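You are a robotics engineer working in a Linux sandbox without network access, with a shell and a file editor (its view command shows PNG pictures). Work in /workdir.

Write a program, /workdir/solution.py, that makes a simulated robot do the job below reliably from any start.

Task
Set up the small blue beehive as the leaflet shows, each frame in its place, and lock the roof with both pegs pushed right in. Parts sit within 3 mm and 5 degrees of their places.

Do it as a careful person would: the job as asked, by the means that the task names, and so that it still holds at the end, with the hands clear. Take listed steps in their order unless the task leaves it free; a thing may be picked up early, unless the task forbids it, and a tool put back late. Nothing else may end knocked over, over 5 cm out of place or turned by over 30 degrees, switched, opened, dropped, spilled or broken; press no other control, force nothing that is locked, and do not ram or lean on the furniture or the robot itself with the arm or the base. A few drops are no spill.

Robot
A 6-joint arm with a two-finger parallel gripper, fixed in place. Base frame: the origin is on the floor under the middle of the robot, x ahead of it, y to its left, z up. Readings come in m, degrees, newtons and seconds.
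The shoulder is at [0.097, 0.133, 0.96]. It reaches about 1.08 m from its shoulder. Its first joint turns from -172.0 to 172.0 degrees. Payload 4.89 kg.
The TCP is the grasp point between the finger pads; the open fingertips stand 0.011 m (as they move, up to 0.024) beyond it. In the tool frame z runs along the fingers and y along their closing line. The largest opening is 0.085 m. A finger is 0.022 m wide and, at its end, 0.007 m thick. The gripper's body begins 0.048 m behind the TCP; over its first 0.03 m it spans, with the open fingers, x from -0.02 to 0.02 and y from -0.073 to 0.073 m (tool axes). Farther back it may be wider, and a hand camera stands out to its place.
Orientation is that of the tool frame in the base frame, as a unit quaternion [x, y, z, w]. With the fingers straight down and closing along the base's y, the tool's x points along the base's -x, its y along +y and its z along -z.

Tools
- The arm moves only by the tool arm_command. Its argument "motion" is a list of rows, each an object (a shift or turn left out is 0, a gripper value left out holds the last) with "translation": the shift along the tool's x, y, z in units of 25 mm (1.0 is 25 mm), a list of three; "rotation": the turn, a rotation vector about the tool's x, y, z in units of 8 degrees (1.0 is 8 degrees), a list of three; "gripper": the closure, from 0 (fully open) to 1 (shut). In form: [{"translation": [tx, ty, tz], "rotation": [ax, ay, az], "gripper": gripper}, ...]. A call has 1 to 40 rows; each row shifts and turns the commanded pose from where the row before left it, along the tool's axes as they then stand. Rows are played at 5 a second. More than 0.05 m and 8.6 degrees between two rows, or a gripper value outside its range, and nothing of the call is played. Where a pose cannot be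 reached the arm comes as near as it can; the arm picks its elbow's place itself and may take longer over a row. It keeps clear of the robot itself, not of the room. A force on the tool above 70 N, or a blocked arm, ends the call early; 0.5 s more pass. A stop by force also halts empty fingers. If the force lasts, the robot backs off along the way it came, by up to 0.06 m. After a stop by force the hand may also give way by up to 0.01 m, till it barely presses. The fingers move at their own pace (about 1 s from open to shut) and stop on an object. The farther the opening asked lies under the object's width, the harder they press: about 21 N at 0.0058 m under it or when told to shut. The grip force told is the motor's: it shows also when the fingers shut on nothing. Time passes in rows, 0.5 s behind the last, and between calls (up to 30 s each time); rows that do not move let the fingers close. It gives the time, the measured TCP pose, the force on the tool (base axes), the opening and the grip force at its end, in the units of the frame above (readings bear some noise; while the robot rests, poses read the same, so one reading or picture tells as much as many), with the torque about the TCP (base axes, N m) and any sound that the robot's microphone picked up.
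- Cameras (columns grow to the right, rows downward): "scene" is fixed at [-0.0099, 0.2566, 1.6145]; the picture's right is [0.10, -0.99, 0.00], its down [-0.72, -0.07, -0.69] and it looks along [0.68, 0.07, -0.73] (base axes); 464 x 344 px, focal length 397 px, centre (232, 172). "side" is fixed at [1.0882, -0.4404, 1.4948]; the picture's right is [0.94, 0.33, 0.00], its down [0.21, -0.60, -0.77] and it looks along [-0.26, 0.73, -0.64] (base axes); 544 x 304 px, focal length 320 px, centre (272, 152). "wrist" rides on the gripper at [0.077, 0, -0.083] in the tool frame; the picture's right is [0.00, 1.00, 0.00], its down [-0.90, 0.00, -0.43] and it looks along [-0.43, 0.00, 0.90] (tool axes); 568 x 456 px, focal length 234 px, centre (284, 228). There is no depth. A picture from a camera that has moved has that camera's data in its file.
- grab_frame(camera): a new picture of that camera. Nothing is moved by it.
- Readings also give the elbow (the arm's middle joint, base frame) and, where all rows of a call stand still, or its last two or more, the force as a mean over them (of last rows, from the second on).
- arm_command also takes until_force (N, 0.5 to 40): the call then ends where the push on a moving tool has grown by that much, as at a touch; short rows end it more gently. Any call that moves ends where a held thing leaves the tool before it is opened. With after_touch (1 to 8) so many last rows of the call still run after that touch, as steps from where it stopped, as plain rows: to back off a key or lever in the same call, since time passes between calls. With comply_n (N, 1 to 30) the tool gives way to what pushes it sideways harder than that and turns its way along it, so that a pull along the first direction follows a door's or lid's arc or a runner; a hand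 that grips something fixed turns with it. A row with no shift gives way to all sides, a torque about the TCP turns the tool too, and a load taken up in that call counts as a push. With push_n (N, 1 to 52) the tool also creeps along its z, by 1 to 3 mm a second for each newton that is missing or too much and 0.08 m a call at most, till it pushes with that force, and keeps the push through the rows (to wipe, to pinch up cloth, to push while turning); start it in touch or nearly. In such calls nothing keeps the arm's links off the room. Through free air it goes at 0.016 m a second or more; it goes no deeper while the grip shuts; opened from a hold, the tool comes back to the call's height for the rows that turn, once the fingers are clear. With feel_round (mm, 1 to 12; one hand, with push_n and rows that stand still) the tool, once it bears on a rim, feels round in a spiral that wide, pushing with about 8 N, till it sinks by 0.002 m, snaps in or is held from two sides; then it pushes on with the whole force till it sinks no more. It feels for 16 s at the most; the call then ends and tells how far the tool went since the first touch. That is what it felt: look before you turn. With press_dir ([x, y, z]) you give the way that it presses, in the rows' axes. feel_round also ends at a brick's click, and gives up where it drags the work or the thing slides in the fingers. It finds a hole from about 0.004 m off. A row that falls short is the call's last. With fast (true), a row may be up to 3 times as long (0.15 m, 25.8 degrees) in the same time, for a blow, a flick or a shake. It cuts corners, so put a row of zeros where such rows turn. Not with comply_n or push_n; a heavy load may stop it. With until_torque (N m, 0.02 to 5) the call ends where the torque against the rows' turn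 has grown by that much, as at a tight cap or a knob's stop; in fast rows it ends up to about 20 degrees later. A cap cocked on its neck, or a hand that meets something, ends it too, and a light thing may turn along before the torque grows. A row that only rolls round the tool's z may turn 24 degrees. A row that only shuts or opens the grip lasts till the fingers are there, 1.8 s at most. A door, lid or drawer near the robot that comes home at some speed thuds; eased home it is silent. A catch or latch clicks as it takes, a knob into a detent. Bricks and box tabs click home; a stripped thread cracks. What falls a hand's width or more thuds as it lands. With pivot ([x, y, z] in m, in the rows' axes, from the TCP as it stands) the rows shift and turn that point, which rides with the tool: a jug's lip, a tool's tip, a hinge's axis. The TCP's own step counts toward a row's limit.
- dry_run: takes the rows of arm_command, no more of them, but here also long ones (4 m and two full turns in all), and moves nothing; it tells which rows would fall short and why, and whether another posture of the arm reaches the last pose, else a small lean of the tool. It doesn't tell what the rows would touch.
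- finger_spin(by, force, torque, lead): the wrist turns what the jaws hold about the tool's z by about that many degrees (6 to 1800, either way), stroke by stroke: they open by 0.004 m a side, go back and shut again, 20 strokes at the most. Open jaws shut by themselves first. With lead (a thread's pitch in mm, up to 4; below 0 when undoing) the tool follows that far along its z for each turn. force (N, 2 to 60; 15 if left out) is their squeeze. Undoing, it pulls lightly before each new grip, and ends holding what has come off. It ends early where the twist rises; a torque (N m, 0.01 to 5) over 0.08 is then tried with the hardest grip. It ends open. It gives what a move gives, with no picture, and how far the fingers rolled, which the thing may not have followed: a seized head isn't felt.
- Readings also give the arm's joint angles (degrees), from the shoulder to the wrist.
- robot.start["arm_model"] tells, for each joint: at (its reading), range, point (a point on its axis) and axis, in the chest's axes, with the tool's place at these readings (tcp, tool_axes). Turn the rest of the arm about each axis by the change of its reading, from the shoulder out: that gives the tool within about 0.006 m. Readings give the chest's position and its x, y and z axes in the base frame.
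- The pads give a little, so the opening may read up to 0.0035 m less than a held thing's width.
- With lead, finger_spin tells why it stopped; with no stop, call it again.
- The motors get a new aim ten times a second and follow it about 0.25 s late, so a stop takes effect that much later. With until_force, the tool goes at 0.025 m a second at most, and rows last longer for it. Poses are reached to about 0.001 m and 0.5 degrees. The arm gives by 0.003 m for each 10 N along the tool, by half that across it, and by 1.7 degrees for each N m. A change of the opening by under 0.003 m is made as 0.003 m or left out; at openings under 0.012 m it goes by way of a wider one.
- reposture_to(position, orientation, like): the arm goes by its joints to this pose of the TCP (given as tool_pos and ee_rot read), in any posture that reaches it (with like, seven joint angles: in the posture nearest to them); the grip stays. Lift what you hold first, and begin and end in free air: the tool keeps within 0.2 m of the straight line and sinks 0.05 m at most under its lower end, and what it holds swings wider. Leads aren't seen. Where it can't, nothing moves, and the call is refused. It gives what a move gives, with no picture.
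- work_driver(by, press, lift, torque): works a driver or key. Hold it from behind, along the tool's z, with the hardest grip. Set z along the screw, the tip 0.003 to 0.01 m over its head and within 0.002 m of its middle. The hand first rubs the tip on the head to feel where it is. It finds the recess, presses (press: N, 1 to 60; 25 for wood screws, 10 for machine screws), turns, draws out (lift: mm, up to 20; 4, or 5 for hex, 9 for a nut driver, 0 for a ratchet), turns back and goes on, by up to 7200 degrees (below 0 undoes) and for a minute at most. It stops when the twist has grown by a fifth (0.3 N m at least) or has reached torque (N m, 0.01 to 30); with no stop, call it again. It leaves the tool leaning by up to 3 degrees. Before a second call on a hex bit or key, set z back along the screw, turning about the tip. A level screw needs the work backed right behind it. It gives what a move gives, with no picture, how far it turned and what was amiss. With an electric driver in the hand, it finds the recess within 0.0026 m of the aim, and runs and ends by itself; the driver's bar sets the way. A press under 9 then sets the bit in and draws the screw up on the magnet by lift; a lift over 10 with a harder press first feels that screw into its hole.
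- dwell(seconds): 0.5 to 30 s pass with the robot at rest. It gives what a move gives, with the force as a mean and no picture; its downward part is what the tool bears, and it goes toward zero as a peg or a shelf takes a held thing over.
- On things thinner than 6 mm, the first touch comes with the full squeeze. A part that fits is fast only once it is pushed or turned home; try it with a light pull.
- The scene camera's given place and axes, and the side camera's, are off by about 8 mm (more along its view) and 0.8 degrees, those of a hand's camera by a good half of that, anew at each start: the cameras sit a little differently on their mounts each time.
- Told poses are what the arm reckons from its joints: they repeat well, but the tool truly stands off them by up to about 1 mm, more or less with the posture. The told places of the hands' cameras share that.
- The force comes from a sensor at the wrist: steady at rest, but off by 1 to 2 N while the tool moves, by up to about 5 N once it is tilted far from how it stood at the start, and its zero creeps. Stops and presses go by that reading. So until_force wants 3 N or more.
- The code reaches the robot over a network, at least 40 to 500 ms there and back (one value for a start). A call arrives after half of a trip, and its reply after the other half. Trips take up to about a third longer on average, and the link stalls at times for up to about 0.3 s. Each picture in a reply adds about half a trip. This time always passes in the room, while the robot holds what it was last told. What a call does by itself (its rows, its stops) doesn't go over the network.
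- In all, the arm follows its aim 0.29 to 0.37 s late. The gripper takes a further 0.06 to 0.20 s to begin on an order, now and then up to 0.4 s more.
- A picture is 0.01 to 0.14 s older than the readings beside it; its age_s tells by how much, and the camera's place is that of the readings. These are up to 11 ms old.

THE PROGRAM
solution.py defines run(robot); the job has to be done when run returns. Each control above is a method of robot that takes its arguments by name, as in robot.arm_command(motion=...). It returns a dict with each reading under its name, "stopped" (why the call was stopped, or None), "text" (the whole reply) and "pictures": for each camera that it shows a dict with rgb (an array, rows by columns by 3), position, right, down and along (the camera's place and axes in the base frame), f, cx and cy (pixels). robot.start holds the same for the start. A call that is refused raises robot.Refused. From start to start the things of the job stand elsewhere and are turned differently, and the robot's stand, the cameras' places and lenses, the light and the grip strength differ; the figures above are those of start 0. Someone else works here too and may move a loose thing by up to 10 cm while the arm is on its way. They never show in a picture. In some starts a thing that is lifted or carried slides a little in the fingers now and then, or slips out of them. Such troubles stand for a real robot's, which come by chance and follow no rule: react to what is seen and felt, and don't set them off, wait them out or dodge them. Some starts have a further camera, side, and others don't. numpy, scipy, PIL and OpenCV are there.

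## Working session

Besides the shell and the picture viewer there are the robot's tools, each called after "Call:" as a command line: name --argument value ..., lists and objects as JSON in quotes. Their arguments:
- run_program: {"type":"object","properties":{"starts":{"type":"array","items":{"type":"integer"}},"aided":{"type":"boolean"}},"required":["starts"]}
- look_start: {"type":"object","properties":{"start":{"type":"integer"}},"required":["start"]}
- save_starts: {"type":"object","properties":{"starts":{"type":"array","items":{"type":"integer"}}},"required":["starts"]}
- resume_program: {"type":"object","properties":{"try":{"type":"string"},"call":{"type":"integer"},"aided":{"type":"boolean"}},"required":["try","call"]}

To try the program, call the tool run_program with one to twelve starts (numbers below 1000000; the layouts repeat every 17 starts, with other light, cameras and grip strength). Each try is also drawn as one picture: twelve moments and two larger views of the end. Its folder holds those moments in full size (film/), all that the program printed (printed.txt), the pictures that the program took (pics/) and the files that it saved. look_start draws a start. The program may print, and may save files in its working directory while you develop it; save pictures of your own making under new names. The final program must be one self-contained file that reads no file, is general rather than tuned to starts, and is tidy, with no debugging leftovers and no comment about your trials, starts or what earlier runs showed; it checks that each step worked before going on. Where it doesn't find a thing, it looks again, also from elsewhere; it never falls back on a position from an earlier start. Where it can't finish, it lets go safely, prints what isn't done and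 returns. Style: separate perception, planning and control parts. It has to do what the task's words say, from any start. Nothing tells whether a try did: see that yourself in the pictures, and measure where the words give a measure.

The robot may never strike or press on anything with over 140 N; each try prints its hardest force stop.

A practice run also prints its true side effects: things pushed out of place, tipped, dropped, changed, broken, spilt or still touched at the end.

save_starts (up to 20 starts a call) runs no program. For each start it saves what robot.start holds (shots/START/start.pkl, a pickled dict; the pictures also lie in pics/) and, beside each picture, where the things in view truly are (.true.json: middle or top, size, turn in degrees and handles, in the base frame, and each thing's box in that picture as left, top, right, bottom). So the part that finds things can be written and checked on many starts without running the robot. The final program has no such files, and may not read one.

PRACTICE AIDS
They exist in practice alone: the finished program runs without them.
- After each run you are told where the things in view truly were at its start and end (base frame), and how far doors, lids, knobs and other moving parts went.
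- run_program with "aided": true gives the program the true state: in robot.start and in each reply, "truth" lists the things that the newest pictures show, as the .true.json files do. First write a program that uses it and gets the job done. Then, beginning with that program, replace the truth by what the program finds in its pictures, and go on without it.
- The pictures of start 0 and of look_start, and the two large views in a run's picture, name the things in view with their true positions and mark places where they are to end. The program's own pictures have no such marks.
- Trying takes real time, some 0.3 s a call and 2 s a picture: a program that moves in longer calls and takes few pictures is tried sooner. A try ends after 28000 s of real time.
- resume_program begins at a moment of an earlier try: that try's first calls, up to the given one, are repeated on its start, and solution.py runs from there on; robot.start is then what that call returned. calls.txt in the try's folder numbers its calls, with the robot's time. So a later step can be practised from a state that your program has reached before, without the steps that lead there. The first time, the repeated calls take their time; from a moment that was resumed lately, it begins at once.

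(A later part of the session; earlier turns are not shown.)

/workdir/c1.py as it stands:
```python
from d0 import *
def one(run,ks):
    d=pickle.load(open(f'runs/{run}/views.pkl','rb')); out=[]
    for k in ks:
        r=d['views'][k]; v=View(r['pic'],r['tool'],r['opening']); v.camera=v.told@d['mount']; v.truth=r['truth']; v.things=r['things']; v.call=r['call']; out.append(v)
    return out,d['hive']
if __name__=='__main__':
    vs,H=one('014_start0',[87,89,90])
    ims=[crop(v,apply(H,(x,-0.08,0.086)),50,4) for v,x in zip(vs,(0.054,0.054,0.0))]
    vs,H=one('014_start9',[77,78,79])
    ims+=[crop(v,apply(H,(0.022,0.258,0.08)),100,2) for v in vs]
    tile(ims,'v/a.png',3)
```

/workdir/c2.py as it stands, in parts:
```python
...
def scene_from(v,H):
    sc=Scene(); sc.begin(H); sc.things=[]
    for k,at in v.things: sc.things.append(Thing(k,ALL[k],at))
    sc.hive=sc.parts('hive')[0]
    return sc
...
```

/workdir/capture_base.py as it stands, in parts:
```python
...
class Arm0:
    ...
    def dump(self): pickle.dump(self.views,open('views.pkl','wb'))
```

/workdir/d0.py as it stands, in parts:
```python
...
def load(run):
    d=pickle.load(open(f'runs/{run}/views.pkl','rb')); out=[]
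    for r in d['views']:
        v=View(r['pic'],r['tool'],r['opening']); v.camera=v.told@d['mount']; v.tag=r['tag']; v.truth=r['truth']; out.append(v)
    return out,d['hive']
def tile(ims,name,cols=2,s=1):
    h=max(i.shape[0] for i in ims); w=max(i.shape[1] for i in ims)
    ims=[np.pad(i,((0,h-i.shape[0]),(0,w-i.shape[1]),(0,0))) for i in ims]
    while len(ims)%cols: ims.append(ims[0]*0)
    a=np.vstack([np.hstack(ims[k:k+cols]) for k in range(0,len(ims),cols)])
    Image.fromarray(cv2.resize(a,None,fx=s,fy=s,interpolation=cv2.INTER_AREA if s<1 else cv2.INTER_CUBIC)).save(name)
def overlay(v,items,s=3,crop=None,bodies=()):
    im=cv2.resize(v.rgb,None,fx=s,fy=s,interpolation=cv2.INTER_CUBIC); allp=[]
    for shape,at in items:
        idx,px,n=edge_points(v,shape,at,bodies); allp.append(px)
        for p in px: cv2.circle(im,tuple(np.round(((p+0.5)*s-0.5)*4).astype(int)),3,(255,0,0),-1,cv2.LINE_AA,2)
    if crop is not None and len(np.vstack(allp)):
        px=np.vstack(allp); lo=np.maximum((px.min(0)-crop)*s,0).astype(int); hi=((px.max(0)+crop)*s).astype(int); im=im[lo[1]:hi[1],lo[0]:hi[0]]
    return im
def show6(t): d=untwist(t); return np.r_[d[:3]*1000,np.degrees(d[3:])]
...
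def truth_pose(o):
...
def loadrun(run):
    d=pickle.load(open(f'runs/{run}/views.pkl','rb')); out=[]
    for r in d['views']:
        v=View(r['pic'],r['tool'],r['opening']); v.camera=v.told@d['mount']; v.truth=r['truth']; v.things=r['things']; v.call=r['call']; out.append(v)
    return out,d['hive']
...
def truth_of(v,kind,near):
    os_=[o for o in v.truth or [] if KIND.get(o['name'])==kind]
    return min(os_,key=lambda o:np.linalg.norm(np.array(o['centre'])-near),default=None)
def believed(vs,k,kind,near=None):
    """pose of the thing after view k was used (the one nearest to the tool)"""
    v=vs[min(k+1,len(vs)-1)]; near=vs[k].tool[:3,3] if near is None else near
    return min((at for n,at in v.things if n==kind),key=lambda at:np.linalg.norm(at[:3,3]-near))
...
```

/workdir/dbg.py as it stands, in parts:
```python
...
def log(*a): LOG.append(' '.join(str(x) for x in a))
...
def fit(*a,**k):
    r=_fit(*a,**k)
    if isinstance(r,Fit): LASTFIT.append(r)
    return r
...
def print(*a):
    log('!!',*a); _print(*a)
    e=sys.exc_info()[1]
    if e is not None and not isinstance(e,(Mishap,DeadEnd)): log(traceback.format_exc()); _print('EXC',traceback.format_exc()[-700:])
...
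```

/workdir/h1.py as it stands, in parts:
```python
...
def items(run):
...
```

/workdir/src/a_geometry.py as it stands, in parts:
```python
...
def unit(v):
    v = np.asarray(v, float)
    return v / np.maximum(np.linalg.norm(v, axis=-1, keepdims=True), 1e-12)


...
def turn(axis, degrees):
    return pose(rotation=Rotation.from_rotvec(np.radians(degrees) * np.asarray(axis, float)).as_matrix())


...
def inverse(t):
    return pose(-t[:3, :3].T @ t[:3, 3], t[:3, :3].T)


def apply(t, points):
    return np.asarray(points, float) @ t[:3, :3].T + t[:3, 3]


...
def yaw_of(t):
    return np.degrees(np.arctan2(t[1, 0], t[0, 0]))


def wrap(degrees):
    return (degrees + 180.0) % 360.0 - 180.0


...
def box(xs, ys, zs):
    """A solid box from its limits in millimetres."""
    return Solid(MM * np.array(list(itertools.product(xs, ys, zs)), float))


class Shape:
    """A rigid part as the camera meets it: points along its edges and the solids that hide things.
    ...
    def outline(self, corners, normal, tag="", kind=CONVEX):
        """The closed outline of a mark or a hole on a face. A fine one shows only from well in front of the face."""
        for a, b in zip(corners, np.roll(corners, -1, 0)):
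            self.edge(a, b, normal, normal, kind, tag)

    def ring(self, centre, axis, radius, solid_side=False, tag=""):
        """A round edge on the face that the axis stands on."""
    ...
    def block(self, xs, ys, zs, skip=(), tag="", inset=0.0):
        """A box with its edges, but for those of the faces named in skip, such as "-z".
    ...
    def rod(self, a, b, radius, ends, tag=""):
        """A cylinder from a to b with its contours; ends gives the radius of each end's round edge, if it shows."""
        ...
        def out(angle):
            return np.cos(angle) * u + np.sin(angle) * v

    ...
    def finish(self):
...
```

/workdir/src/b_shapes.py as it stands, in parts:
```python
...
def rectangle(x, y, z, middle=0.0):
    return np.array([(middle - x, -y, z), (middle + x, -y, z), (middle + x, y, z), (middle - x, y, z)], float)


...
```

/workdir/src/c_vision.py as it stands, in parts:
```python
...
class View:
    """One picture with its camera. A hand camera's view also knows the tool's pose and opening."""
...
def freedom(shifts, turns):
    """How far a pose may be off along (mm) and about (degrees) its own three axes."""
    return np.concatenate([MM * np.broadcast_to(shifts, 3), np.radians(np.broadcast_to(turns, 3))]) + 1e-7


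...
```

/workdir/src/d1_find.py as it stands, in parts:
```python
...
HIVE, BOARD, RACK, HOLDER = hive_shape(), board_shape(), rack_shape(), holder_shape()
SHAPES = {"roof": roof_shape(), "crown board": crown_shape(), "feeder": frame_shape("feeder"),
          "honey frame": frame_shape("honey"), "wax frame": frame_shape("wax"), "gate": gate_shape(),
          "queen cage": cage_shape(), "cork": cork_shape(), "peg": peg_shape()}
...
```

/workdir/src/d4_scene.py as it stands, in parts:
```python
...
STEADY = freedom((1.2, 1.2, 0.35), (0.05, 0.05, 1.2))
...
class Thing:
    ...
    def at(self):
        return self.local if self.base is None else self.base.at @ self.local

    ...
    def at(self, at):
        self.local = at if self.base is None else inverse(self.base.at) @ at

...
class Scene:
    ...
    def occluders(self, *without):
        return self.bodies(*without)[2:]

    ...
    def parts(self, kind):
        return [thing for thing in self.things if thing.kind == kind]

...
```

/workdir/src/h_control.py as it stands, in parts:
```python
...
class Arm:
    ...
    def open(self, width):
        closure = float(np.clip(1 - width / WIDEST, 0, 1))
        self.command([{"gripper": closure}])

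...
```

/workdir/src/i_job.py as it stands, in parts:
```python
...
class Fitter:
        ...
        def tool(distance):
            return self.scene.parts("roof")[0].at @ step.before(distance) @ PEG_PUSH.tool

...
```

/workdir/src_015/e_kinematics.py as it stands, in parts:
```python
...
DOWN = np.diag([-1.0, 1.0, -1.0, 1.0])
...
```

```bash
cd /workdir && cat d0.py dev.py c2.py | head -150; cat q9.py | head -60; ls runs/023_start69; python - <<'E'
import pickle
d=pickle.load(open('runs/023_start69/views.pkl','rb'))
for t in d['views'][62]['truth']: print(t)
E
```

```text
import numpy as np, pickle, cv2, time, json, glob
from dev import *
exec(source('abcdefghi'))
np.set_printoptions(precision=2,suppress=True,linewidth=160)
def load(run):
    d=pickle.load(open(f'runs/{run}/views.pkl','rb')); out=[]
    for r in d['views']:
        v=View(r['pic'],r['tool'],r['opening']); v.camera=v.told@d['mount']; v.tag=r['tag']; v.truth=r['truth']; out.append(v)
    return out,d['hive']
def tile(ims,name,cols=2,s=1):
    h=max(i.shape[0] for i in ims); w=max(i.shape[1] for i in ims)
    ims=[np.pad(i,((0,h-i.shape[0]),(0,w-i.shape[1]),(0,0))) for i in ims]
    while len(ims)%cols: ims.append(ims[0]*0)
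    a=np.vstack([np.hstack(ims[k:k+cols]) for k in range(0,len(ims),cols)])
    Image.fromarray(cv2.resize(a,None,fx=s,fy=s,interpolation=cv2.INTER_AREA if s<1 else cv2.INTER_CUBIC)).save(name)
def overlay(v,items,s=3,crop=None,bodies=()):
    im=cv2.resize(v.rgb,None,fx=s,fy=s,interpolation=cv2.INTER_CUBIC); allp=[]
    for shape,at in items:
        idx,px,n=edge_points(v,shape,at,bodies); allp.append(px)
        for p in px: cv2.circle(im,tuple(np.round(((p+0.5)*s-0.5)*4).astype(int)),3,(255,0,0),-1,cv2.LINE_AA,2)
    if crop is not None and len(np.vstack(allp)):
        px=np.vstack(allp); lo=np.maximum((px.min(0)-crop)*s,0).astype(int); hi=((px.max(0)+crop)*s).astype(int); im=im[lo[1]:hi[1],lo[0]:hi[0]]
    return im
def show6(t): d=untwist(t); return np.r_[d[:3]*1000,np.degrees(d[3:])]
RUNS=[f'009_start{k}' for k in (0,2,3,5,6,9,11,14,16)]
NAMES={'red-marked honey frame':'honey','pale wax frame':'wax','frame feeder':'feeder','entrance gate':'gate','crown board':'crown','queen cage':'cage','cork bung':'cork','hive roof':'roof','roof peg':'peg','hive body':'hive'}
def truth_pose(o):
    n=NAMES.get(o['name']); c=flat_pose(*o['centre'],o['yaw'])
    if n in('honey','wax','feeder'): return c@shift(z=0.0425)
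    if n=='gate': return c@shift(z=-0.026)
    if n=='crown': return c@shift(z=-0.0145)
    if n=='cage': return c@turn(Y,o['tilt'])@shift(z=-0.027)
    if n=='cork': return c@shift(z=-0.0115)
    if n=='roof': return c@shift(z=-0.059)
    if n=='peg': return c@shift(y=0.0015)
    if n=='hive': return c@shift(0,0.0165,-0.058)
def truths(vs):
    d={}
    for v in vs:
        for o in v.truth or []:
            if o['name'] in NAMES: d[(o['name'],tuple(o['centre']))]=o
    return [(NAMES[o['name']],truth_pose(o),o) for o in d.values()]
def loadrun(run):
    d=pickle.load(open(f'runs/{run}/views.pkl','rb')); out=[]
    for r in d['views']:
        v=View(r['pic'],r['tool'],r['opening']); v.camera=v.told@d['mount']; v.truth=r['truth']; v.things=r['things']; v.call=r['call']; out.append(v)
    return out,d['hive']
ALL=dict(SHAPES,hive=HIVE,board=BOARD,rack=RACK,holder=HOLDER)
def edge_report(shape,items,reach=2.5):
    acc={}
    for v,at,bodies in items:
        idx,px,n=edge_points(v,shape,at,bodies)
        if len(idx)<3: continue
        e=shape.edges[idx]; miss,clear=nearest_edges(v,px,n,e,reach); cr=crowded(px,n,e)
        terms=motion_terms(v,apply(at,shape.points[idx]),n)@at[:3,:3]*MM
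        for k in np.unique(e):
            m=(e==k)&(clear>0.4)&~cr
            if m.sum()>=2: acc.setdefault(k,[]).append((terms[m],miss[m]))
    for k,l in sorted(acc.items()):
        if shape.kinds[shape.edges==k][0]==2: continue
        A=np.vstack([a for a,b in l]); b=np.concatenate([b for a,b in l]); w0=np.concatenate([np.full(len(b),1/len(b)) for a,b in l]); x=np.zeros(3)
        for it in range(8):
            w=w0/(1+((b-A@x)/0.5)**2); N=A.T@(A*w[:,None])/0.3**2+np.eye(3)/9; x=np.linalg.solve(N,A.T@(w*b)/0.3**2)
        p=shape.points[shape.edges==k].mean(0)*1000; t=shape.tangents[shape.edges==k][0]
        print(f'{k:3d} {shape.tags[k]:8s} dir {"xyz"[np.abs(t).argmax()]} at',p,'->',p+x,'sd',np.sqrt(np.diag(np.linalg.inv(N))),len(l),'rms %.2f'%np.median(np.abs(b-A@x)))
KIND={'red-marked honey frame':'honey frame','pale wax frame':'wax frame','frame feeder':'feeder','entrance gate':'gate','crown board':'crown board','queen cage':'queen cage','cork bung':'cork','hive roof':'roof','roof peg':'peg','hive body':'hive'}
def truth_of(v,kind,near):
    os_=[o for o in v.truth or [] if KIND.get(o['name'])==kind]
    return min(os_,key=lambda o:np.linalg.norm(np.array(o['centre'])-near),default=None)
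def believed(vs,k,kind,near=None):
    """pose of the thing after view k was used (the one nearest to the tool)"""
    v=vs[min(k+1,len(vs)-1)]; near=vs[k].tool[:3,3] if near is None else near
    return min((at for n,at in v.things if n==kind),key=lambda at:np.linalg.norm(at[:3,3]-near))
def crop(v,point,half=60,s=4,items=(),bodies=()):
    im=overlay(v,items,s,bodies=bodies); c=v.project(np.array([point]))[0][0]
    im=np.pad(im,((half*s,)*2,(half*s,)*2,(0,0))); x,y=(np.clip(c,0,(v.width,v.height))*s).astype(int)
    return im[y:y+2*half*s,x:x+2*half*s]
import glob,os,json,pickle
from PIL import Image
def source(parts='abcdef'):
    return "\n\n".join(open(f).read() for f in sorted(glob.glob('/workdir/src/*.py')) if os.path.basename(f)[0] in parts)
def loadpic(path):
    import numpy as np
    p=json.load(open(path[:-4]+'.json'))
    for k in ('position','right','down','along'): p[k]=np.array(p[k])
    p['rgb']=np.array(Image.open(path).convert('RGB')); return p
def save(a,name,s=1):
    import cv2
    Image.fromarray(cv2.resize(a,None,fx=s,fy=s,interpolation=cv2.INTER_CUBIC) if s!=1 else a).save(name)
from c1 import *
def scene_from(v,H):
    sc=Scene(); sc.begin(H); sc.things=[]
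    for k,at in v.things: sc.things.append(Thing(k,ALL[k],at))
    sc.hive=sc.parts('hive')[0]
    return sc
def planner_of(run):
    import re
    k=int(re.search(r'start(\d+)',run).group(1))
    return Planner(pickle.load(open(f'shots/{k%17}/start.pkl','rb')))
if __name__=='__main__':
    vs,H=one('018_start33',[77]); v=vs[0]; sc=scene_from(v,H); pl=planner_of('018_start33')
    for d in (0,10,20,25,40,70):
        tool=v.tool@shift(z=d*MM)
        print(d,[(t.kind,round(1000*pl.free(tool,Load(0.03),[(t.shape.solids,t.at)]),1)) for t in sc.things if pl.free(tool,Load(0.03),[(t.shape.solids,t.at)])<0.029], apply(inverse(H),tool[:3,3])*1000, (inverse(H)@tool)[:3,2],(inverse(H)@tool)[:3,0])
    ims=[v.rgb]
    vs,H=one('018_start32',[90]); v=vs[0]
    ims.append(overlay(v,[(SHAPES['peg'],at) for k,at in v.things if k=='peg'],1))
    tile(ims,'v/a.png',2)
from c2 import *
import re
KN={'honey frame':'red-marked honey frame','wax frame':'pale wax frame','feeder':'frame feeder','gate':'entrance gate','crown board':'crown board','queen cage':'queen cage','cork':'cork bung','roof':'hive roof','peg':'roof peg'}
data=[]
for f in sorted(glob.glob('runs/0[12]*/log.txt')):
    run=f.split('/')[1]
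    if run<'017': continue
    d=pickle.load(open(f'runs/{run}/views.pkl','rb'))
    if not d['views'] or not d['views'][0]['truth']: continue
    seq=None; touched=False
    for l in open(f):
        if ' shut ' in l: seq=None; touched=False
        if 'feel False' in l: touched=True
        m=re.match(r'\s+track_held (.+) v(\d+) ',l)
        if not m: continue
        kind,i=m.group(1),int(m.group(2)); r=d['views'][i]
        j=min((j for j,(k,at) in enumerate(r['things']) if k==kind),key=lambda j:np.linalg.norm(r['things'][j][1][:3,3]-r['tool'][:3,3]))
        os_=[o for o in r['truth'] if o['name']==KN[kind]]
        o=min(os_,key=lambda o:np.linalg.norm(np.array(o['centre'])-r['things'][j][1][:3,3])) if os_ else None
        if seq is None: seq=dict(run=run,kind=kind,H=d['hive'],mount=d['mount'],items=[]); data.append(seq)
        seq['items'].append(dict(i=i,r=dict(r,truth=None),j=j,o=o,touched=touched)); touched=False
print(collections.Counter(s['run'][:3] for s in data),sum(len(s['items']) for s in data))
pickle.dump(data,open('held.pkl','wb'))
calls.txt
film
film.png
log.txt
pics
printed.txt
solution.py
views.pkl
{'name': 'red-marked honey frame', 'centre': [0.697, 0.456, 0.819], 'size': [0.022, 0.12, 0.085], 'yaw': -45.0, 'tilt': 0, 'foot_top_z': [0.777, 0.862]}
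{'name': 'pale wax frame', 'centre': [0.646, 0.507, 0.819], 'size': [0.022, 0.12, 0.085], 'yaw': -45.0, 'tilt': 0, 'foot_top_z': [0.777, 0.862]}
{'name': 'pale wax frame', 'centre': [0.671, 0.481, 0.819], 'size': [0.022, 0.12, 0.085], 'yaw': -45.0, 'tilt': 0, 'foot_top_z': [0.777, 0.862]}
{'name': 'red-marked honey frame', 'centre': [0.621, 0.532, 0.819], 'size': [0.022, 0.12, 0.085], 'yaw': -45.0, 'tilt': 0, 'foot_top_z': [0.777, 0.862]}
{'name': 'frame feeder', 'centre': [0.723, 0.43, 0.819], 'size': [0.022, 0.12, 0.085], 'yaw': -45.0, 'tilt': 0, 'foot_top_z': [0.777, 0.862]}
{'name': 'entrance gate', 'centre': [0.621, 0.43, 0.79], 'size': [0.048, 0.008, 0.052], 'yaw': -45.0, 'tilt': 0, 'foot_top_z': [0.764, 0.816]}
{'name': 'crown board', 'centre': [0.673, 0.481, 0.891], 'size': [0.204, 0.134, 0.029], 'yaw': -45.0, 'tilt': 0, 'foot_top_z': [0.876, 0.906]}
{'name': 'queen cage', 'centre': [0.899, 0.033, 0.747], 'size': [0.016, 0.036, 0.054], 'yaw': 137.0, 'tilt': 86, 'foot_top_z': [0.737, 0.757]}
{'name': 'cork bung', 'centre': [0.74, 0.148, 0.763], 'size': [0.028, 0.028, 0.023], 'yaw': -44.0, 'tilt': 0, 'foot_top_z': [0.752, 0.775]}
{'name': 'hive roof', 'centre': [0.923, 0.272, 0.811], 'size': [0.228, 0.162, 0.118], 'yaw': 132.0, 'tilt': 0, 'foot_top_z': [0.752, 0.87]}
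{'name': 'roof peg', 'centre': [0.628, 0.305, 0.76], 'size': [0.016, 0.045, 0.016], 'yaw': 86.0, 'tilt': 0, 'foot_top_z': [0.752, 0.768]}
{'name': 'roof peg', 'centre': [0.745, 0.286, 0.76], 'size': [0.016, 0.045, 0.016], 'yaw': 48.0, 'tilt': 0, 'foot_top_z': [0.752, 0.768]}
{'name': 'hive body', 'centre': [0.66, 0.469, 0.81], 'size': [0.236, 0.167, 0.116], 'yaw': -45.0, 'tilt': 0, 'foot_top_z': [0.752, 0.868]}
{'name': 'hive board', 'centre': [0.633, 0.442, 0.791], 'size': [0.84, 0.33, 0.102], 'yaw': -45.0, 'tilt': 0, 'foot_top_z': [0.74, 0.842]}
```

```bash
cd /workdir && cat > r1.py <<'E'
from c2 import *
import sys
# truth offsets of the final parts relative to the hive
for f in sorted(glob.glob('runs/%s*/views.pkl'%sys.argv[1])):
    d=pickle.load(open(f,'rb')); last={}
    for r in d['views']:
        for o in r['truth'] or []:
            if o['name'] in ('hive body','hive roof','crown board','entrance gate','cork bung','queen cage'): last[o['name']]=o
    if 'hive body' not in last: continue
    H=truth_pose(last['hive body']); out=[]
    for n in ('hive roof','crown board','entrance gate','cork bung','queen cage'):
        o=last[n]; p=apply(inverse(H),o['centre'])*1000
        out.append(f"{n[:5]} {p[0]:5.1f} {p[1]:5.1f} {p[2]:5.1f} y{o['yaw']:.0f} t{o['tilt']}")
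    print(f[5:16],last['hive body']['yaw'],' | '.join(out))
E
python r1.py 023; python r1.py 020; python r1.py 018
```

```text
023_start63 -45.0 hive   -0.7   2.6 134.0 y-45 t0 | crown   0.7   1.2 125.0 y-45 t0 | entra  -0.0 -71.7  38.0 y-45 t0 | cork   72.1   0.5 124.0 y146 t0 | queen -17.7   1.2 109.0 y-45 t0
023_start64 -45.0 hive    1.4   1.9 134.0 y-45 t0 | crown   0.7  -0.2 125.0 y-45 t0 | entra   0.7 -70.9  38.0 y-45 t0 | cork   73.5   0.5 124.0 y-123 t0 | queen -17.7   1.2 109.0 y135 t0
023_start65 -45.0 hive   -2.1   2.6 134.0 y-45 t0 | crown   0.0   1.9 125.0 y-45 t0 | entra   0.7 -70.9  38.0 y-44 t0 | cork   71.4   1.2 124.0 y-146 t0 | queen -18.4   1.9 109.0 y135 t0
023_start66 -45.0 hive    1.4   1.9 134.0 y-45 t0 | crown  -0.7   1.2 125.0 y-45 t0 | entra  -0.0 -71.7  38.0 y-44 t0 | cork   72.1   1.9 124.0 y25 t0 | queen -17.7   1.2 109.0 y136 t0
023_start67 -45.0 hive    0.0   1.9 134.0 y-45 t0 | crown  -0.7  -0.2 125.0 y-45 t0 | entra   0.0 -71.7  38.0 y-44 t0 | cork   70.7   0.5 124.0 y-50 t0 | queen -17.7  -0.2 109.0 y-45 t0
023_start68 -45.0 hive    1.4   1.9 134.0 y-45 t0 | crown  -0.0   0.5 125.0 y-45 t0 | entra   0.0 -71.7  38.0 y-45 t0 | cork   72.1   0.5 124.0 y118 t0 | queen -18.4   0.5 109.0 y135 t0
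023_start69 -45.0 hive    0.0   1.9 134.0 y-45 t0 | crown  -1.4   0.5 125.0 y-45 t0 | entra  -0.7 -70.9  38.0 y-45 t0 | cork   72.1   0.5 124.0 y-25 t0 | queen -19.8   0.5 109.0 y135 t0
023_start70 -45.0 hive    0.7   2.6 134.0 y-45 t0 | crown   0.0   0.5 125.0 y-45 t0 | entra   0.0 -70.2  38.0 y-44 t0 | cork   71.4   1.2 124.0 y-170 t0 | queen -17.7  -0.2 109.0 y-45 t0
023_start71 -45.0 hive    0.7   2.6 134.0 y-45 t0 | crown   0.7   1.2 125.0 y-45 t0 | entra   0.7 -70.9  38.0 y-45 t0 | cork   72.8  -0.2 124.0 y135 t0 | queen -17.7  -0.2 109.0 y-45 t0
023_start72 -45.0 hive    0.0   1.9 134.0 y-45 t0 | crown   0.0   0.5 125.0 y-45 t0 | entra  -0.7 -70.9  38.0 y-45 t0 | cork   70.7   0.5 124.0 y125 t0 | queen -17.7   1.2 109.0 y-45 t0
023_start73 -45.0 hive    1.4   1.9 134.0 y-45 t0 | crown   1.4   0.5 125.0 y-45 t0 | entra   0.0 -71.7  38.0 y135 t0 | cork   72.8  -0.2 124.0 y-113 t0 | queen -17.7  -0.2 109.0 y-45 t0
023_start74 -45.0 hive   -1.4   1.9 134.0 y-45 t0 | crown   0.0   0.5 125.0 y-45 t0 | entra   0.0 -71.7  38.0 y-45 t0 | cork   72.8  -0.2 124.0 y149 t0 | queen -18.4   0.5 109.0 y135 t0
020_start51 -45.0 hive  236.2  57.0  59.0 y51 t0 | crown   1.4   0.5 125.0 y-45 t0 | entra   0.7 -70.9  38.0 y-45 t0 | cork   73.5   0.5 124.0 y112 t0 | queen -59.4 -165.0  31.0 y138 t86
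020_start52 -45.0 hive  325.3  30.2  59.0 y132 t0 | crown -369.1 -152.3  14.0 y-22 t0 | entra   0.7 -164.3  29.0 y-45 t90 | cork  282.8 -186.2  11.0 y-44 t0 | queen 477.3 -155.8  -5.0 y137 t86
020_start53 -45.0 hive    2.1   1.2 134.0 y-45 t0 | crown   0.0   1.9 125.0 y-45 t0 | entra   1.4 -71.7  38.0 y-45 t0 | cork   71.4   2.6 124.0 y-171 t0 | queen -17.7   1.2 109.0 y-45 t0
020_start54 -45.0 hive   -0.0   1.9 134.0 y-45 t0 | crown   0.7   1.2 125.0 y-45 t0 | entra   0.7 -70.9  38.0 y-45 t0 | cork   72.8   1.2 124.0 y123 t0 | queen -17.7   1.2 109.0 y-45 t0
020_start55 -45.0 hive  247.5  55.6  59.0 y52 t0 | crown   1.4   0.5 125.0 y-45 t0 | entra   0.7 -72.4  38.0 y-45 t0 | cork   73.5   0.5 124.0 y117 t0 | queen  60.8 -165.0  49.0 y-90 t1
020_start56 -45.0 hive  254.6  78.3  59.0 y-51 t0 | crown -246.8 -164.3  14.0 y134 t0 | entra   0.7 -70.9  38.0 y-44 t0 | cork  293.4 -82.3  11.0 y-146 t0 | queen 344.4 -218.0  27.0 y-109 t0
020_start57 -45.0 hive  310.4  70.5  59.0 y-168 t0 | crown -294.2 -180.5  14.0 y135 t0 | entra  60.1 -165.7  29.0 y135 t90 | cork  282.1 -212.4  11.0 y93 t0 | queen 404.5 -101.4  27.0 y77 t0
020_start58 -45.0 hive  304.1 100.9  59.0 y148 t0 | crown -381.8 -150.9  14.0 y-40 t0 | entra   0.7 -72.4  38.0 y-45 t0 | cork  270.1 -190.4  11.0 y146 t0 | queen 341.5 -215.2  27.0 y104 t0
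020_start59 -45.0 hive    0.7   1.2 134.0 y-45 t0 | crown  -0.7  -0.2 125.0 y-45 t0 | entra   0.0 -71.7  38.0 y-45 t0 | cork   72.1   0.5 124.0 y14 t0 | queen -17.7  -0.2 109.0 y-45 t0
020_start60 -45.0 hive    1.4   1.9 134.0 y-45 t0 | crown   0.0   0.5 125.0 y-45 t0 | entra   0.7 -70.9  38.0 y-45 t0 | cork   72.1   0.5 124.0 y42 t0 | queen -17.7   1.2 109.0 y-45 t0
020_start61 -45.0 hive    0.7   2.6 134.0 y-45 t0 | crown   1.4   0.5 125.0 y-45 t0 | entra   0.7 -70.9  38.0 y-45 t0 | cork   73.5   0.5 124.0 y-46 t0 | queen -17.0   0.5 109.0 y-45 t0
020_start62 -45.0 hive  291.3  72.6  59.0 y137 t0 | crown -285.0 -119.0  14.0 y139 t0 | entra   0.7 -72.4  38.0 y-44 t0 | cork  323.1 -208.1  11.0 y-148 t0 | queen 469.5 -177.7  -5.0 y129 t86
018_start20 -45.0 hive    1.4   1.9 134.0 y-45 t0 | crown  -0.0   0.5 125.0 y-45 t0 | entra   1.4 -71.7  38.0 y-44 t0 | cork   72.8   1.2 124.0 y145 t0 | queen -17.7  -0.2 109.0 y-45 t0
018_start26 -45.0 hive  320.3  81.8  59.0 y8 t0 | crown -269.4 -144.5  14.0 y-45 t0 | entra   0.0 -71.7  38.0 y-45 t0 | cork  251.0 -192.6  11.0 y-1 t0 | queen 410.1 -183.4  27.0 y-17 t0
018_start29 -45.0 hive   -0.0   1.9 134.0 y-45 t0 | crown  -0.0   0.5 125.0 y-45 t0 | entra  -0.0 -71.7  38.0 y-45 t0 | cork   72.1   1.9 124.0 y143 t0 | queen -18.4   0.5 109.0 y-44 t0
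018_start30 -45.0 hive    1.4  -0.9 134.0 y-45 t0 | crown  -0.7  -0.2 125.0 y-45 t0 | entra   1.4 -71.7  38.0 y-45 t0 | cork   71.4  -0.2 124.0 y-119 t0 | queen -17.0  -0.9 109.0 y136 t0
018_start31 -45.0 hive    2.1   2.6 134.0 y-45 t0 | crown   0.7   1.2 125.0 y-45 t0 | entra   0.7 -70.9  38.0 y-44 t0 | cork   73.5   0.5 124.0 y-144 t0 | queen -16.3   1.2 109.0 y135 t0
018_start32 -45.0 hive    0.0   1.9 134.0 y-45 t0 | crown  -0.7   1.2 125.0 y-45 t0 | entra  -0.0 -71.7  38.0 y-45 t0 | cork   71.4  -0.2 124.0 y21 t0 | queen -19.1  -0.2 109.0 y135 t0
018_start33 -45.0 hive    0.7   2.6 134.0 y-45 t0 | crown   0.7   1.2 125.0 y-45 t0 | entra   0.7 -70.9  38.0 y-45 t0 | cork   72.8   1.2 124.0 y-51 t0 | queen -17.7   1.2 109.0 y-45 t0
018_start34 -45.0 hive    1.4   1.9 134.0 y-45 t0 | crown  -0.0   0.5 125.0 y-45 t0 | entra   0.0 -71.7  38.0 y-45 t0 | cork   72.1   0.5 124.0 y121 t0 | queen -18.4  -0.9 109.0 y135 t0
018_start35 -45.0 hive    0.7   2.6 134.0 y-45 t0 | crown   0.0   0.5 125.0 y-45 t0 | entra   0.0 -71.7  38.0 y-45 t0 | cork   72.1   0.5 124.0 y-30 t0 | queen -18.4   0.5 109.0 y135 t0
018_start36 -45.0 hive    0.7   2.6 134.0 y-45 t0 | crown  -0.0   0.5 125.0 y-45 t0 | entra   0.0 -71.7  38.0 y-45 t0 | cork   72.1   0.5 124.0 y137 t0 | queen -18.4   0.5 109.0 y-45 t0
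018_start37 -45.0 hive    1.4   1.9 134.0 y-45 t0 | crown   0.7  -0.2 125.0 y-45 t0 | entra  -0.7 -72.4  38.0 y-45 t0 | cork   72.8  -0.2 124.0 y137 t0 | queen -17.7  -0.2 109.0 y-45 t0
018_start38 -45.0 hive    1.4   1.9 134.0 y-45 t0 | crown   0.7  -0.2 125.0 y-45 t0 | entra   0.0 -73.1  38.0 y-45 t0 | cork   72.8  -0.2 124.0 y124 t0 | queen -17.0   0.5 109.0 y-45 t0
```

```bash
cd /workdir && cat > r2.py <<'E'
from c2 import *
vs,H=loadrun('023_start69')
ims=[]
for k in [61,62,63,65,70,80,81,84]:
    v=vs[k]; at=believed(vs,k,'crown board'); hv=believed(vs,k,'hive')
    o=truth_of(v,'crown board',at[:3,3]); oh=truth_of(v,'hive',at[:3,3])
    print(k,'crown rel. hive',show6(inverse(hv)@at),'| truth',show6(inverse(truth_pose(oh))@truth_pose(o)),o['tilt'],'| hive err',show6(inverse(truth_pose(oh))@hv),'| crown err',show6(inverse(truth_pose(o))@at), 'tool',show6(inverse(hv)@v.tool@DOWN))
    if k in (62,70,81,84): ims.append(overlay(v,[(SHAPES['crown board'],at),(HIVE,hv)],2,bodies=[(SHAPES['crown board'].solids,at)]))
tile(ims,'v/a.png',2,0.85)
E
python r2.py
```

```text
61 crown rel. hive [  0.53   0.41 124.69   0.13  -0.1   -0.29] | truth [  0.     0.47 182.5    0.     0.     0.  ] 0 | hive err [ 0.54 -0.21 -0.98  0.   -0.    0.05] | crown err [  1.06  -0.27 -58.8    0.13  -0.11  -0.24] tool [ 22.35   0.62 219.3    0.08  -0.52  89.84]
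62 crown rel. hive [  0.2    0.39 124.4    0.11  -0.21  -0.32] | truth [  0.71   1.18 124.5    0.     0.     0.  ] 0 | hive err [ 1.09 -0.35 -1.04 -0.    0.   -0.1 ] | crown err [ 0.59 -1.13 -1.14  0.11 -0.21 -0.43] tool [ 22.68   1.67 161.54  -0.02  -0.02  90.  ]
63 crown rel. hive [  0.57   0.5  125.01   0.32  -0.25  -0.32] | truth [  0.71   1.18 123.5    0.     0.     0.  ] 2 | hive err [ 1.18 -0.34 -1.24 -0.02  0.01 -0.08] | crown err [ 1.06 -0.97  0.26  0.29 -0.25 -0.4 ] tool [ 22.69   1.93 161.33  -0.06  -0.09  89.48]
65 crown rel. hive [  0.1    0.5  124.52   0.44  -0.15  -0.31] | truth [  0.     1.88 123.5    0.     0.     0.  ] 2 | hive err [ 1.01 -0.35 -1.4  -0.02 -0.   -0.05] | crown err [ 1.11 -1.68 -0.37  0.42 -0.16 -0.37] tool [ 22.17   2.91 161.33  -1.71   1.8   89.44]
70 crown rel. hive [ -0.71  -0.46 124.49  -0.12   0.03  -0.07] | truth [ -1.41   1.88 123.5    0.     0.     0.  ] 0 | hive err [ 0.39 -0.01 -1.26 -0.02  0.    0.42] | crown err [ 1.1  -2.32 -0.27 -0.13  0.03  0.35] tool [ 21.64   3.34 161.13  -4.23   4.7   89.53]
80 crown rel. hive [  1.03   0.22 125.67   0.17  -0.24   0.05] | truth [  0.71   2.59 181.5    0.     0.     0.  ] 0 | hive err [ 0.68 -0.11 -1.37 -0.03  0.   -0.07] | crown err [  1.02  -2.41 -57.2    0.14  -0.23  -0.03] tool [ 23.17  -2.43 222.33   7.5   -7.59  89.67]
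81 crown rel. hive [  0.55   0.65 124.85  -0.21  -0.02   0.13] | truth [  0.71   2.59 125.5    0.     0.     0.  ] 0 | hive err [ 1.   -0.29 -1.61 -0.    0.   -0.1 ] | crown err [ 0.85 -2.23 -2.26 -0.21 -0.02  0.03] tool [ 23.32  -2.51 166.59   7.5   -7.57  89.67]
84 crown rel. hive [  0.09   0.58 125.33   0.25   0.01   0.1 ] | truth [  0.71   2.59 124.5    0.     0.     0.  ] 0 | hive err [ 1.05 -0.21 -1.24 -0.01  0.   -0.06] | crown err [ 0.44 -2.21 -0.41  0.24  0.02  0.04] tool [ 22.97  -2.   165.68   7.34  -7.08  89.65]
```

View /workdir/v/a.png

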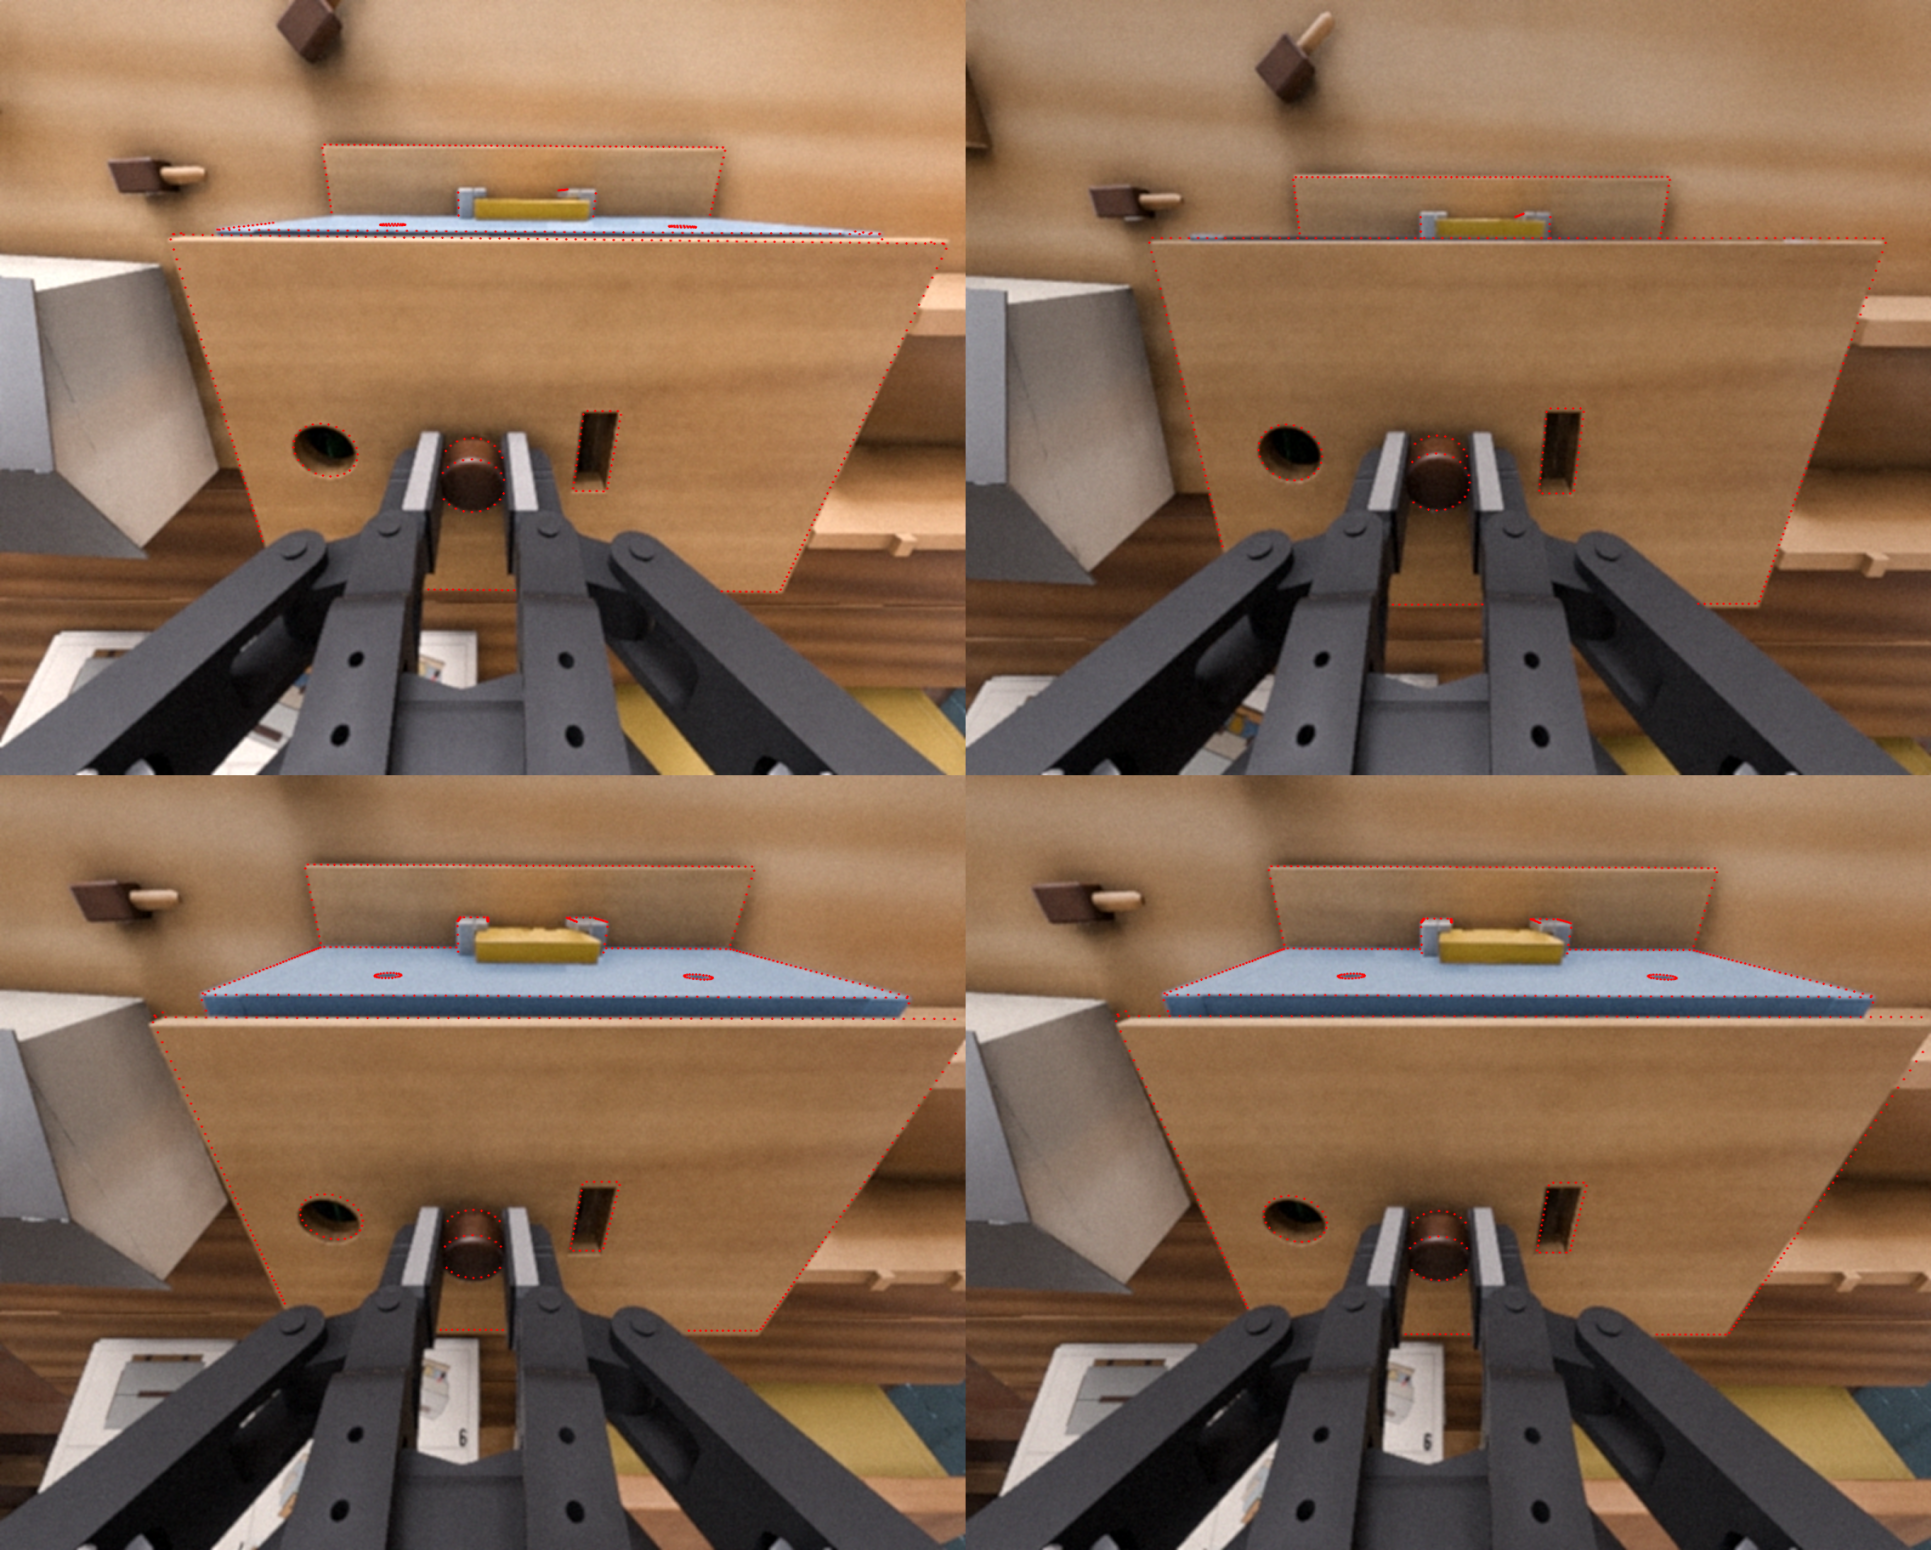

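```bash
cd /workdir && cat q10.py; cat > r3.py <<'E'
from c2 import *
import re
# collect crown sequences: resting views before the grip, and held views
data=[]
for f in sorted(glob.glob('runs/0[12]*/log.txt')):
    run=f.split('/')[1]
    if run<'017': continue
    d=pickle.load(open(f'runs/{run}/views.pkl','rb'))
    if not d['views'] or not d['views'][0]['truth']: continue
    for l in open(f):
        m=re.match(r'\s+(track|track_held|track_placed) crown board v\[?(\d+)\]? ',l)
        if not m: continue
        i=int(m.group(2)); r=d['views'][i]
        o=[o for o in r['truth'] if o['name']=='crown board']; h=[o for o in r['truth'] if o['name']=='hive body']
        if o: data.append(dict(run=run,how=m.group(1),i=i,r=dict(r,truth=None),o=o[0],h=h and h[0],H=d['hive'],mount=d['mount'],after=d['views'][min(i+1,len(d['views'])-1)]['things']))
print(collections.Counter(x['how'] for x in data))
pickle.dump(data,open('crown.pkl','wb'))
E
python r3.py
```

```text
from c2 import *
import sys
data=pickle.load(open('held.pkl','rb'))
ZC={'honey frame':-42.5,'wax frame':-42.5,'feeder':-42.5,'gate':26,'crown board':14.5,'queen cage':27,'cork':11.5,'roof':59}
def centre(kind): return MM*np.array((0,-1.5,0) if kind=='peg' else (0,0,ZC[kind]))
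def evaluate(kinds=None,verbose=True):
    errs=collections.defaultdict(list)
    for s in data:
        kind=s['kind']
        if kinds and kind not in kinds: continue
        gripped=None; out=[]
        for it in s['items']:
            r=it['r']; v=View(r['pic'],r['tool'],r['opening']); v.camera=v.told@s['mount']; v.things=r['things']
            sc=scene_from(v,s['H']); th=sc.things[it['j']]
            class A: at=v.tool
            if gripped is None: gripped=inverse(v.tool)@th.at; local=gripped; first=gripped
            bumped=any(x['touched'] for x in s['items'][:s['items'].index(it)+1] ) if False else any(x['touched'] for x in s['items'] if x['i']<=it['i']); th.base,th.local=A,local
            g2=sc.track_held(th,v,gripped,False,bumped); local=th.local; sl=g2 is not gripped; gripped=g2
            if it['o'] is None: continue
            tc=apply(inverse(v.tool),it['o']['centre'])*1000
            e=apply(local,centre(kind))*1000-tc; e0=apply(first,centre(kind))*1000-tc
            errs[kind].append((np.linalg.norm(e),np.linalg.norm(e0)))
            out.append((it['i'],it['touched'],sl,e,e0))
        if verbose and any(np.linalg.norm(o[3])>verbose for o in out):
            print(s['run'],kind,' '.join(f"v{i}{'T' if t else ''}{'S' if sl else ''}{e.round().astype(int)}/{e0.round().astype(int)}".replace(' ',',').replace('[,','[').replace(',,',',') for i,t,sl,e,e0 in out if np.linalg.norm(e)>verbose)[:200])
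    for k,e in errs.items():
        e=np.array(e); print(k,len(e),'est: med %.2f >2: %d >3: %d'%(np.median(e[:,0]),(e[:,0]>2).sum(),(e[:,0]>3).sum()),'| first: med %.2f >2: %d >3: %d'%(np.median(e[:,1]),(e[:,1]>2).sum(),(e[:,1]>3).sum()))
if __name__=='__main__': evaluate(None,2.8)
Counter({'track': 408, 'track_held': 122, 'track_placed': 41})
```

```bash
cd /workdir && cat > r4.py <<'E'
from c2 import *
import c2,d0,sys
data=pickle.load(open('crown.pkl','rb'))
def crown(lower,bar=False):
    shape = Shape(2.5)
    shape.block((-102, 102), (-67, 67), (5, 11), skip=() if lower else ("-z",), tag="board")
    shape.outline(rectangle(6, 16, 11, -18), Z, "slot")
    shape.ring((72, 0, 11), Z, 10.5, tag="hole")
    shape.rod((23, 0, 17.5), (23, 0, 28.5), 10, (9.7, 9.7), "knob")
    shape.solids += [box((17, 29), (-6, 6), (11, 18)), box((-89, 89), (-60, 60), (0, 5))]
    return shape.finish()
def ev(shape,label):
    ALL['crown board']=shape
    res=collections.defaultdict(list)
    for x in data:
        r=x['r']; v=View(r['pic'],r['tool'],r['opening']); v.camera=v.told@x['mount']; v.things=r['things']
        sc=scene_from(v,x['H']); th=sc.parts('crown board')[0]; o=x['o']
        T=truth_pose(o)
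        if abs(wrap(yaw_of(T)-yaw_of(th.at)))>90: T=T@turn(Z,180)
        if np.linalg.norm(T[:3,3]-th.at[:3,3])>0.008 or o['tilt']>0: continue
        if np.linalg.norm(v.tool[:3,3]-apply(T,(0.023,0,0.03)))>0.12: continue
        if x['how']=='track_held':
            f=fit(shape,[v],th.at,freedom((1.5,1.5,1),(0.5,0.5,1)),bodies=sc.occluders(th)); key='held'
        else:
            f=fit(shape,[v],th.at,STEADY,bodies=sc.occluders(th)); key='onhive' if T[2,3]>0.8 else 'rest'
        if f.count<100: continue
        e=(f.at[:3,3]-T[:3,3])*1000
        fw=unit(-v.tool[:3,0]*(1,1,0))
        res[key].append((e@fw,e@np.cross(Z,fw),e[2],f.support))
    for k,e in res.items():
        e=np.array(e); print(label,k,len(e),'mean',e.mean(0),'sd',e.std(0),'>1.5:',(np.abs(e[:,0]-np.median(e[:,0]))>1.5).sum(), 'low support',(e[:,3]<0.72).sum())
ev(crown(False),'old'); ev(crown(True),'new')
E
time python r4.py
```

```text
old rest 121 mean [-0.75  0.2   0.17  0.83] sd [0.66 0.69 0.47 0.09] >1.5: 5 low support 17
old held 86 mean [-0.81 -0.11 -0.56  0.87] sd [0.66 0.7  0.49 0.05] >1.5: 2 low support 0
old onhive 308 mean [-0.18  0.04  0.02  0.88] sd [0.5  0.59 0.66 0.06] >1.5: 3 low support 5
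new rest 121 mean [-0.41  0.17  0.11  0.8 ] sd [0.6  0.68 0.48 0.12] >1.5: 4 low support 37
new held 86 mean [-0.56 -0.15 -0.6   0.82] sd [0.57 0.69 0.5  0.09] >1.5: 3 low support 10
new onhive 308 mean [-0.13  0.04  0.02  0.86] sd [0.5  0.6  0.66 0.07] >1.5: 2 low support 16
real	0m19.445s
user	0m18.601s
sys	0m1.016s
```

```bash
cd /workdir && cat >> r4.py <<'E'
s=crown(True); s.kinds[(s.point_tags=='board')]=2; ev(s,'silh')
s=crown(True); m=(s.point_tags=='board')&(s.points[:,2]<0.006); s.kinds[m]=2
top=(s.point_tags=='board')&(s.points[:,2]>0.0105)
f0=s.facing
def facing(eye,s=s):
    out=f0(eye); sight=unit(eye-s.points); one=np.einsum('ij,ij->i',sight,s.normals); two=np.einsum('ij,ij->i',sight,s.others)
    lo=np.minimum(one,two)
    return out&~(top&(lo>0)&(lo<LIM))
s.facing=facing
for LIM in (0.2,0.35): ev(s,'mixed%.2f'%LIM)
E
sed -i "s/^ev(crown(False),'old'); ev(crown(True),'new')//" r4.py; time python r4.py
```

```text
silh rest 121 mean [-0.36  0.17  0.1   0.85] sd [0.57 0.67 0.48 0.08] >1.5: 3 low support 11
silh held 86 mean [-0.49 -0.18 -0.62  0.9 ] sd [0.52 0.71 0.49 0.04] >1.5: 0 low support 0
silh onhive 308 mean [ 0.04  0.05 -0.03  0.86] sd [0.56 0.59 0.67 0.06] >1.5: 1 low support 8
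mixed0.20 rest 121 mean [-0.35  0.17  0.09  0.85] sd [0.56 0.67 0.47 0.09] >1.5: 2 low support 13
mixed0.20 held 86 mean [-0.56 -0.15 -0.6   0.88] sd [0.61 0.68 0.49 0.08] >1.5: 1 low support 5
mixed0.20 onhive 308 mean [ 0.04  0.05 -0.03  0.87] sd [0.55 0.59 0.66 0.06] >1.5: 1 low support 7
mixed0.35 rest 121 mean [-0.35  0.17  0.09  0.85] sd [0.56 0.67 0.47 0.08] >1.5: 2 low support 11
mixed0.35 held 86 mean [-0.49 -0.17 -0.62  0.9 ] sd [0.52 0.71 0.49 0.04] >1.5: 0 low support 0
mixed0.35 onhive 308 mean [ 0.04  0.05 -0.03  0.87] sd [0.55 0.59 0.66 0.06] >1.5: 1 low support 7
real	0m29.190s
user	0m28.084s
sys	0m1.280s
```

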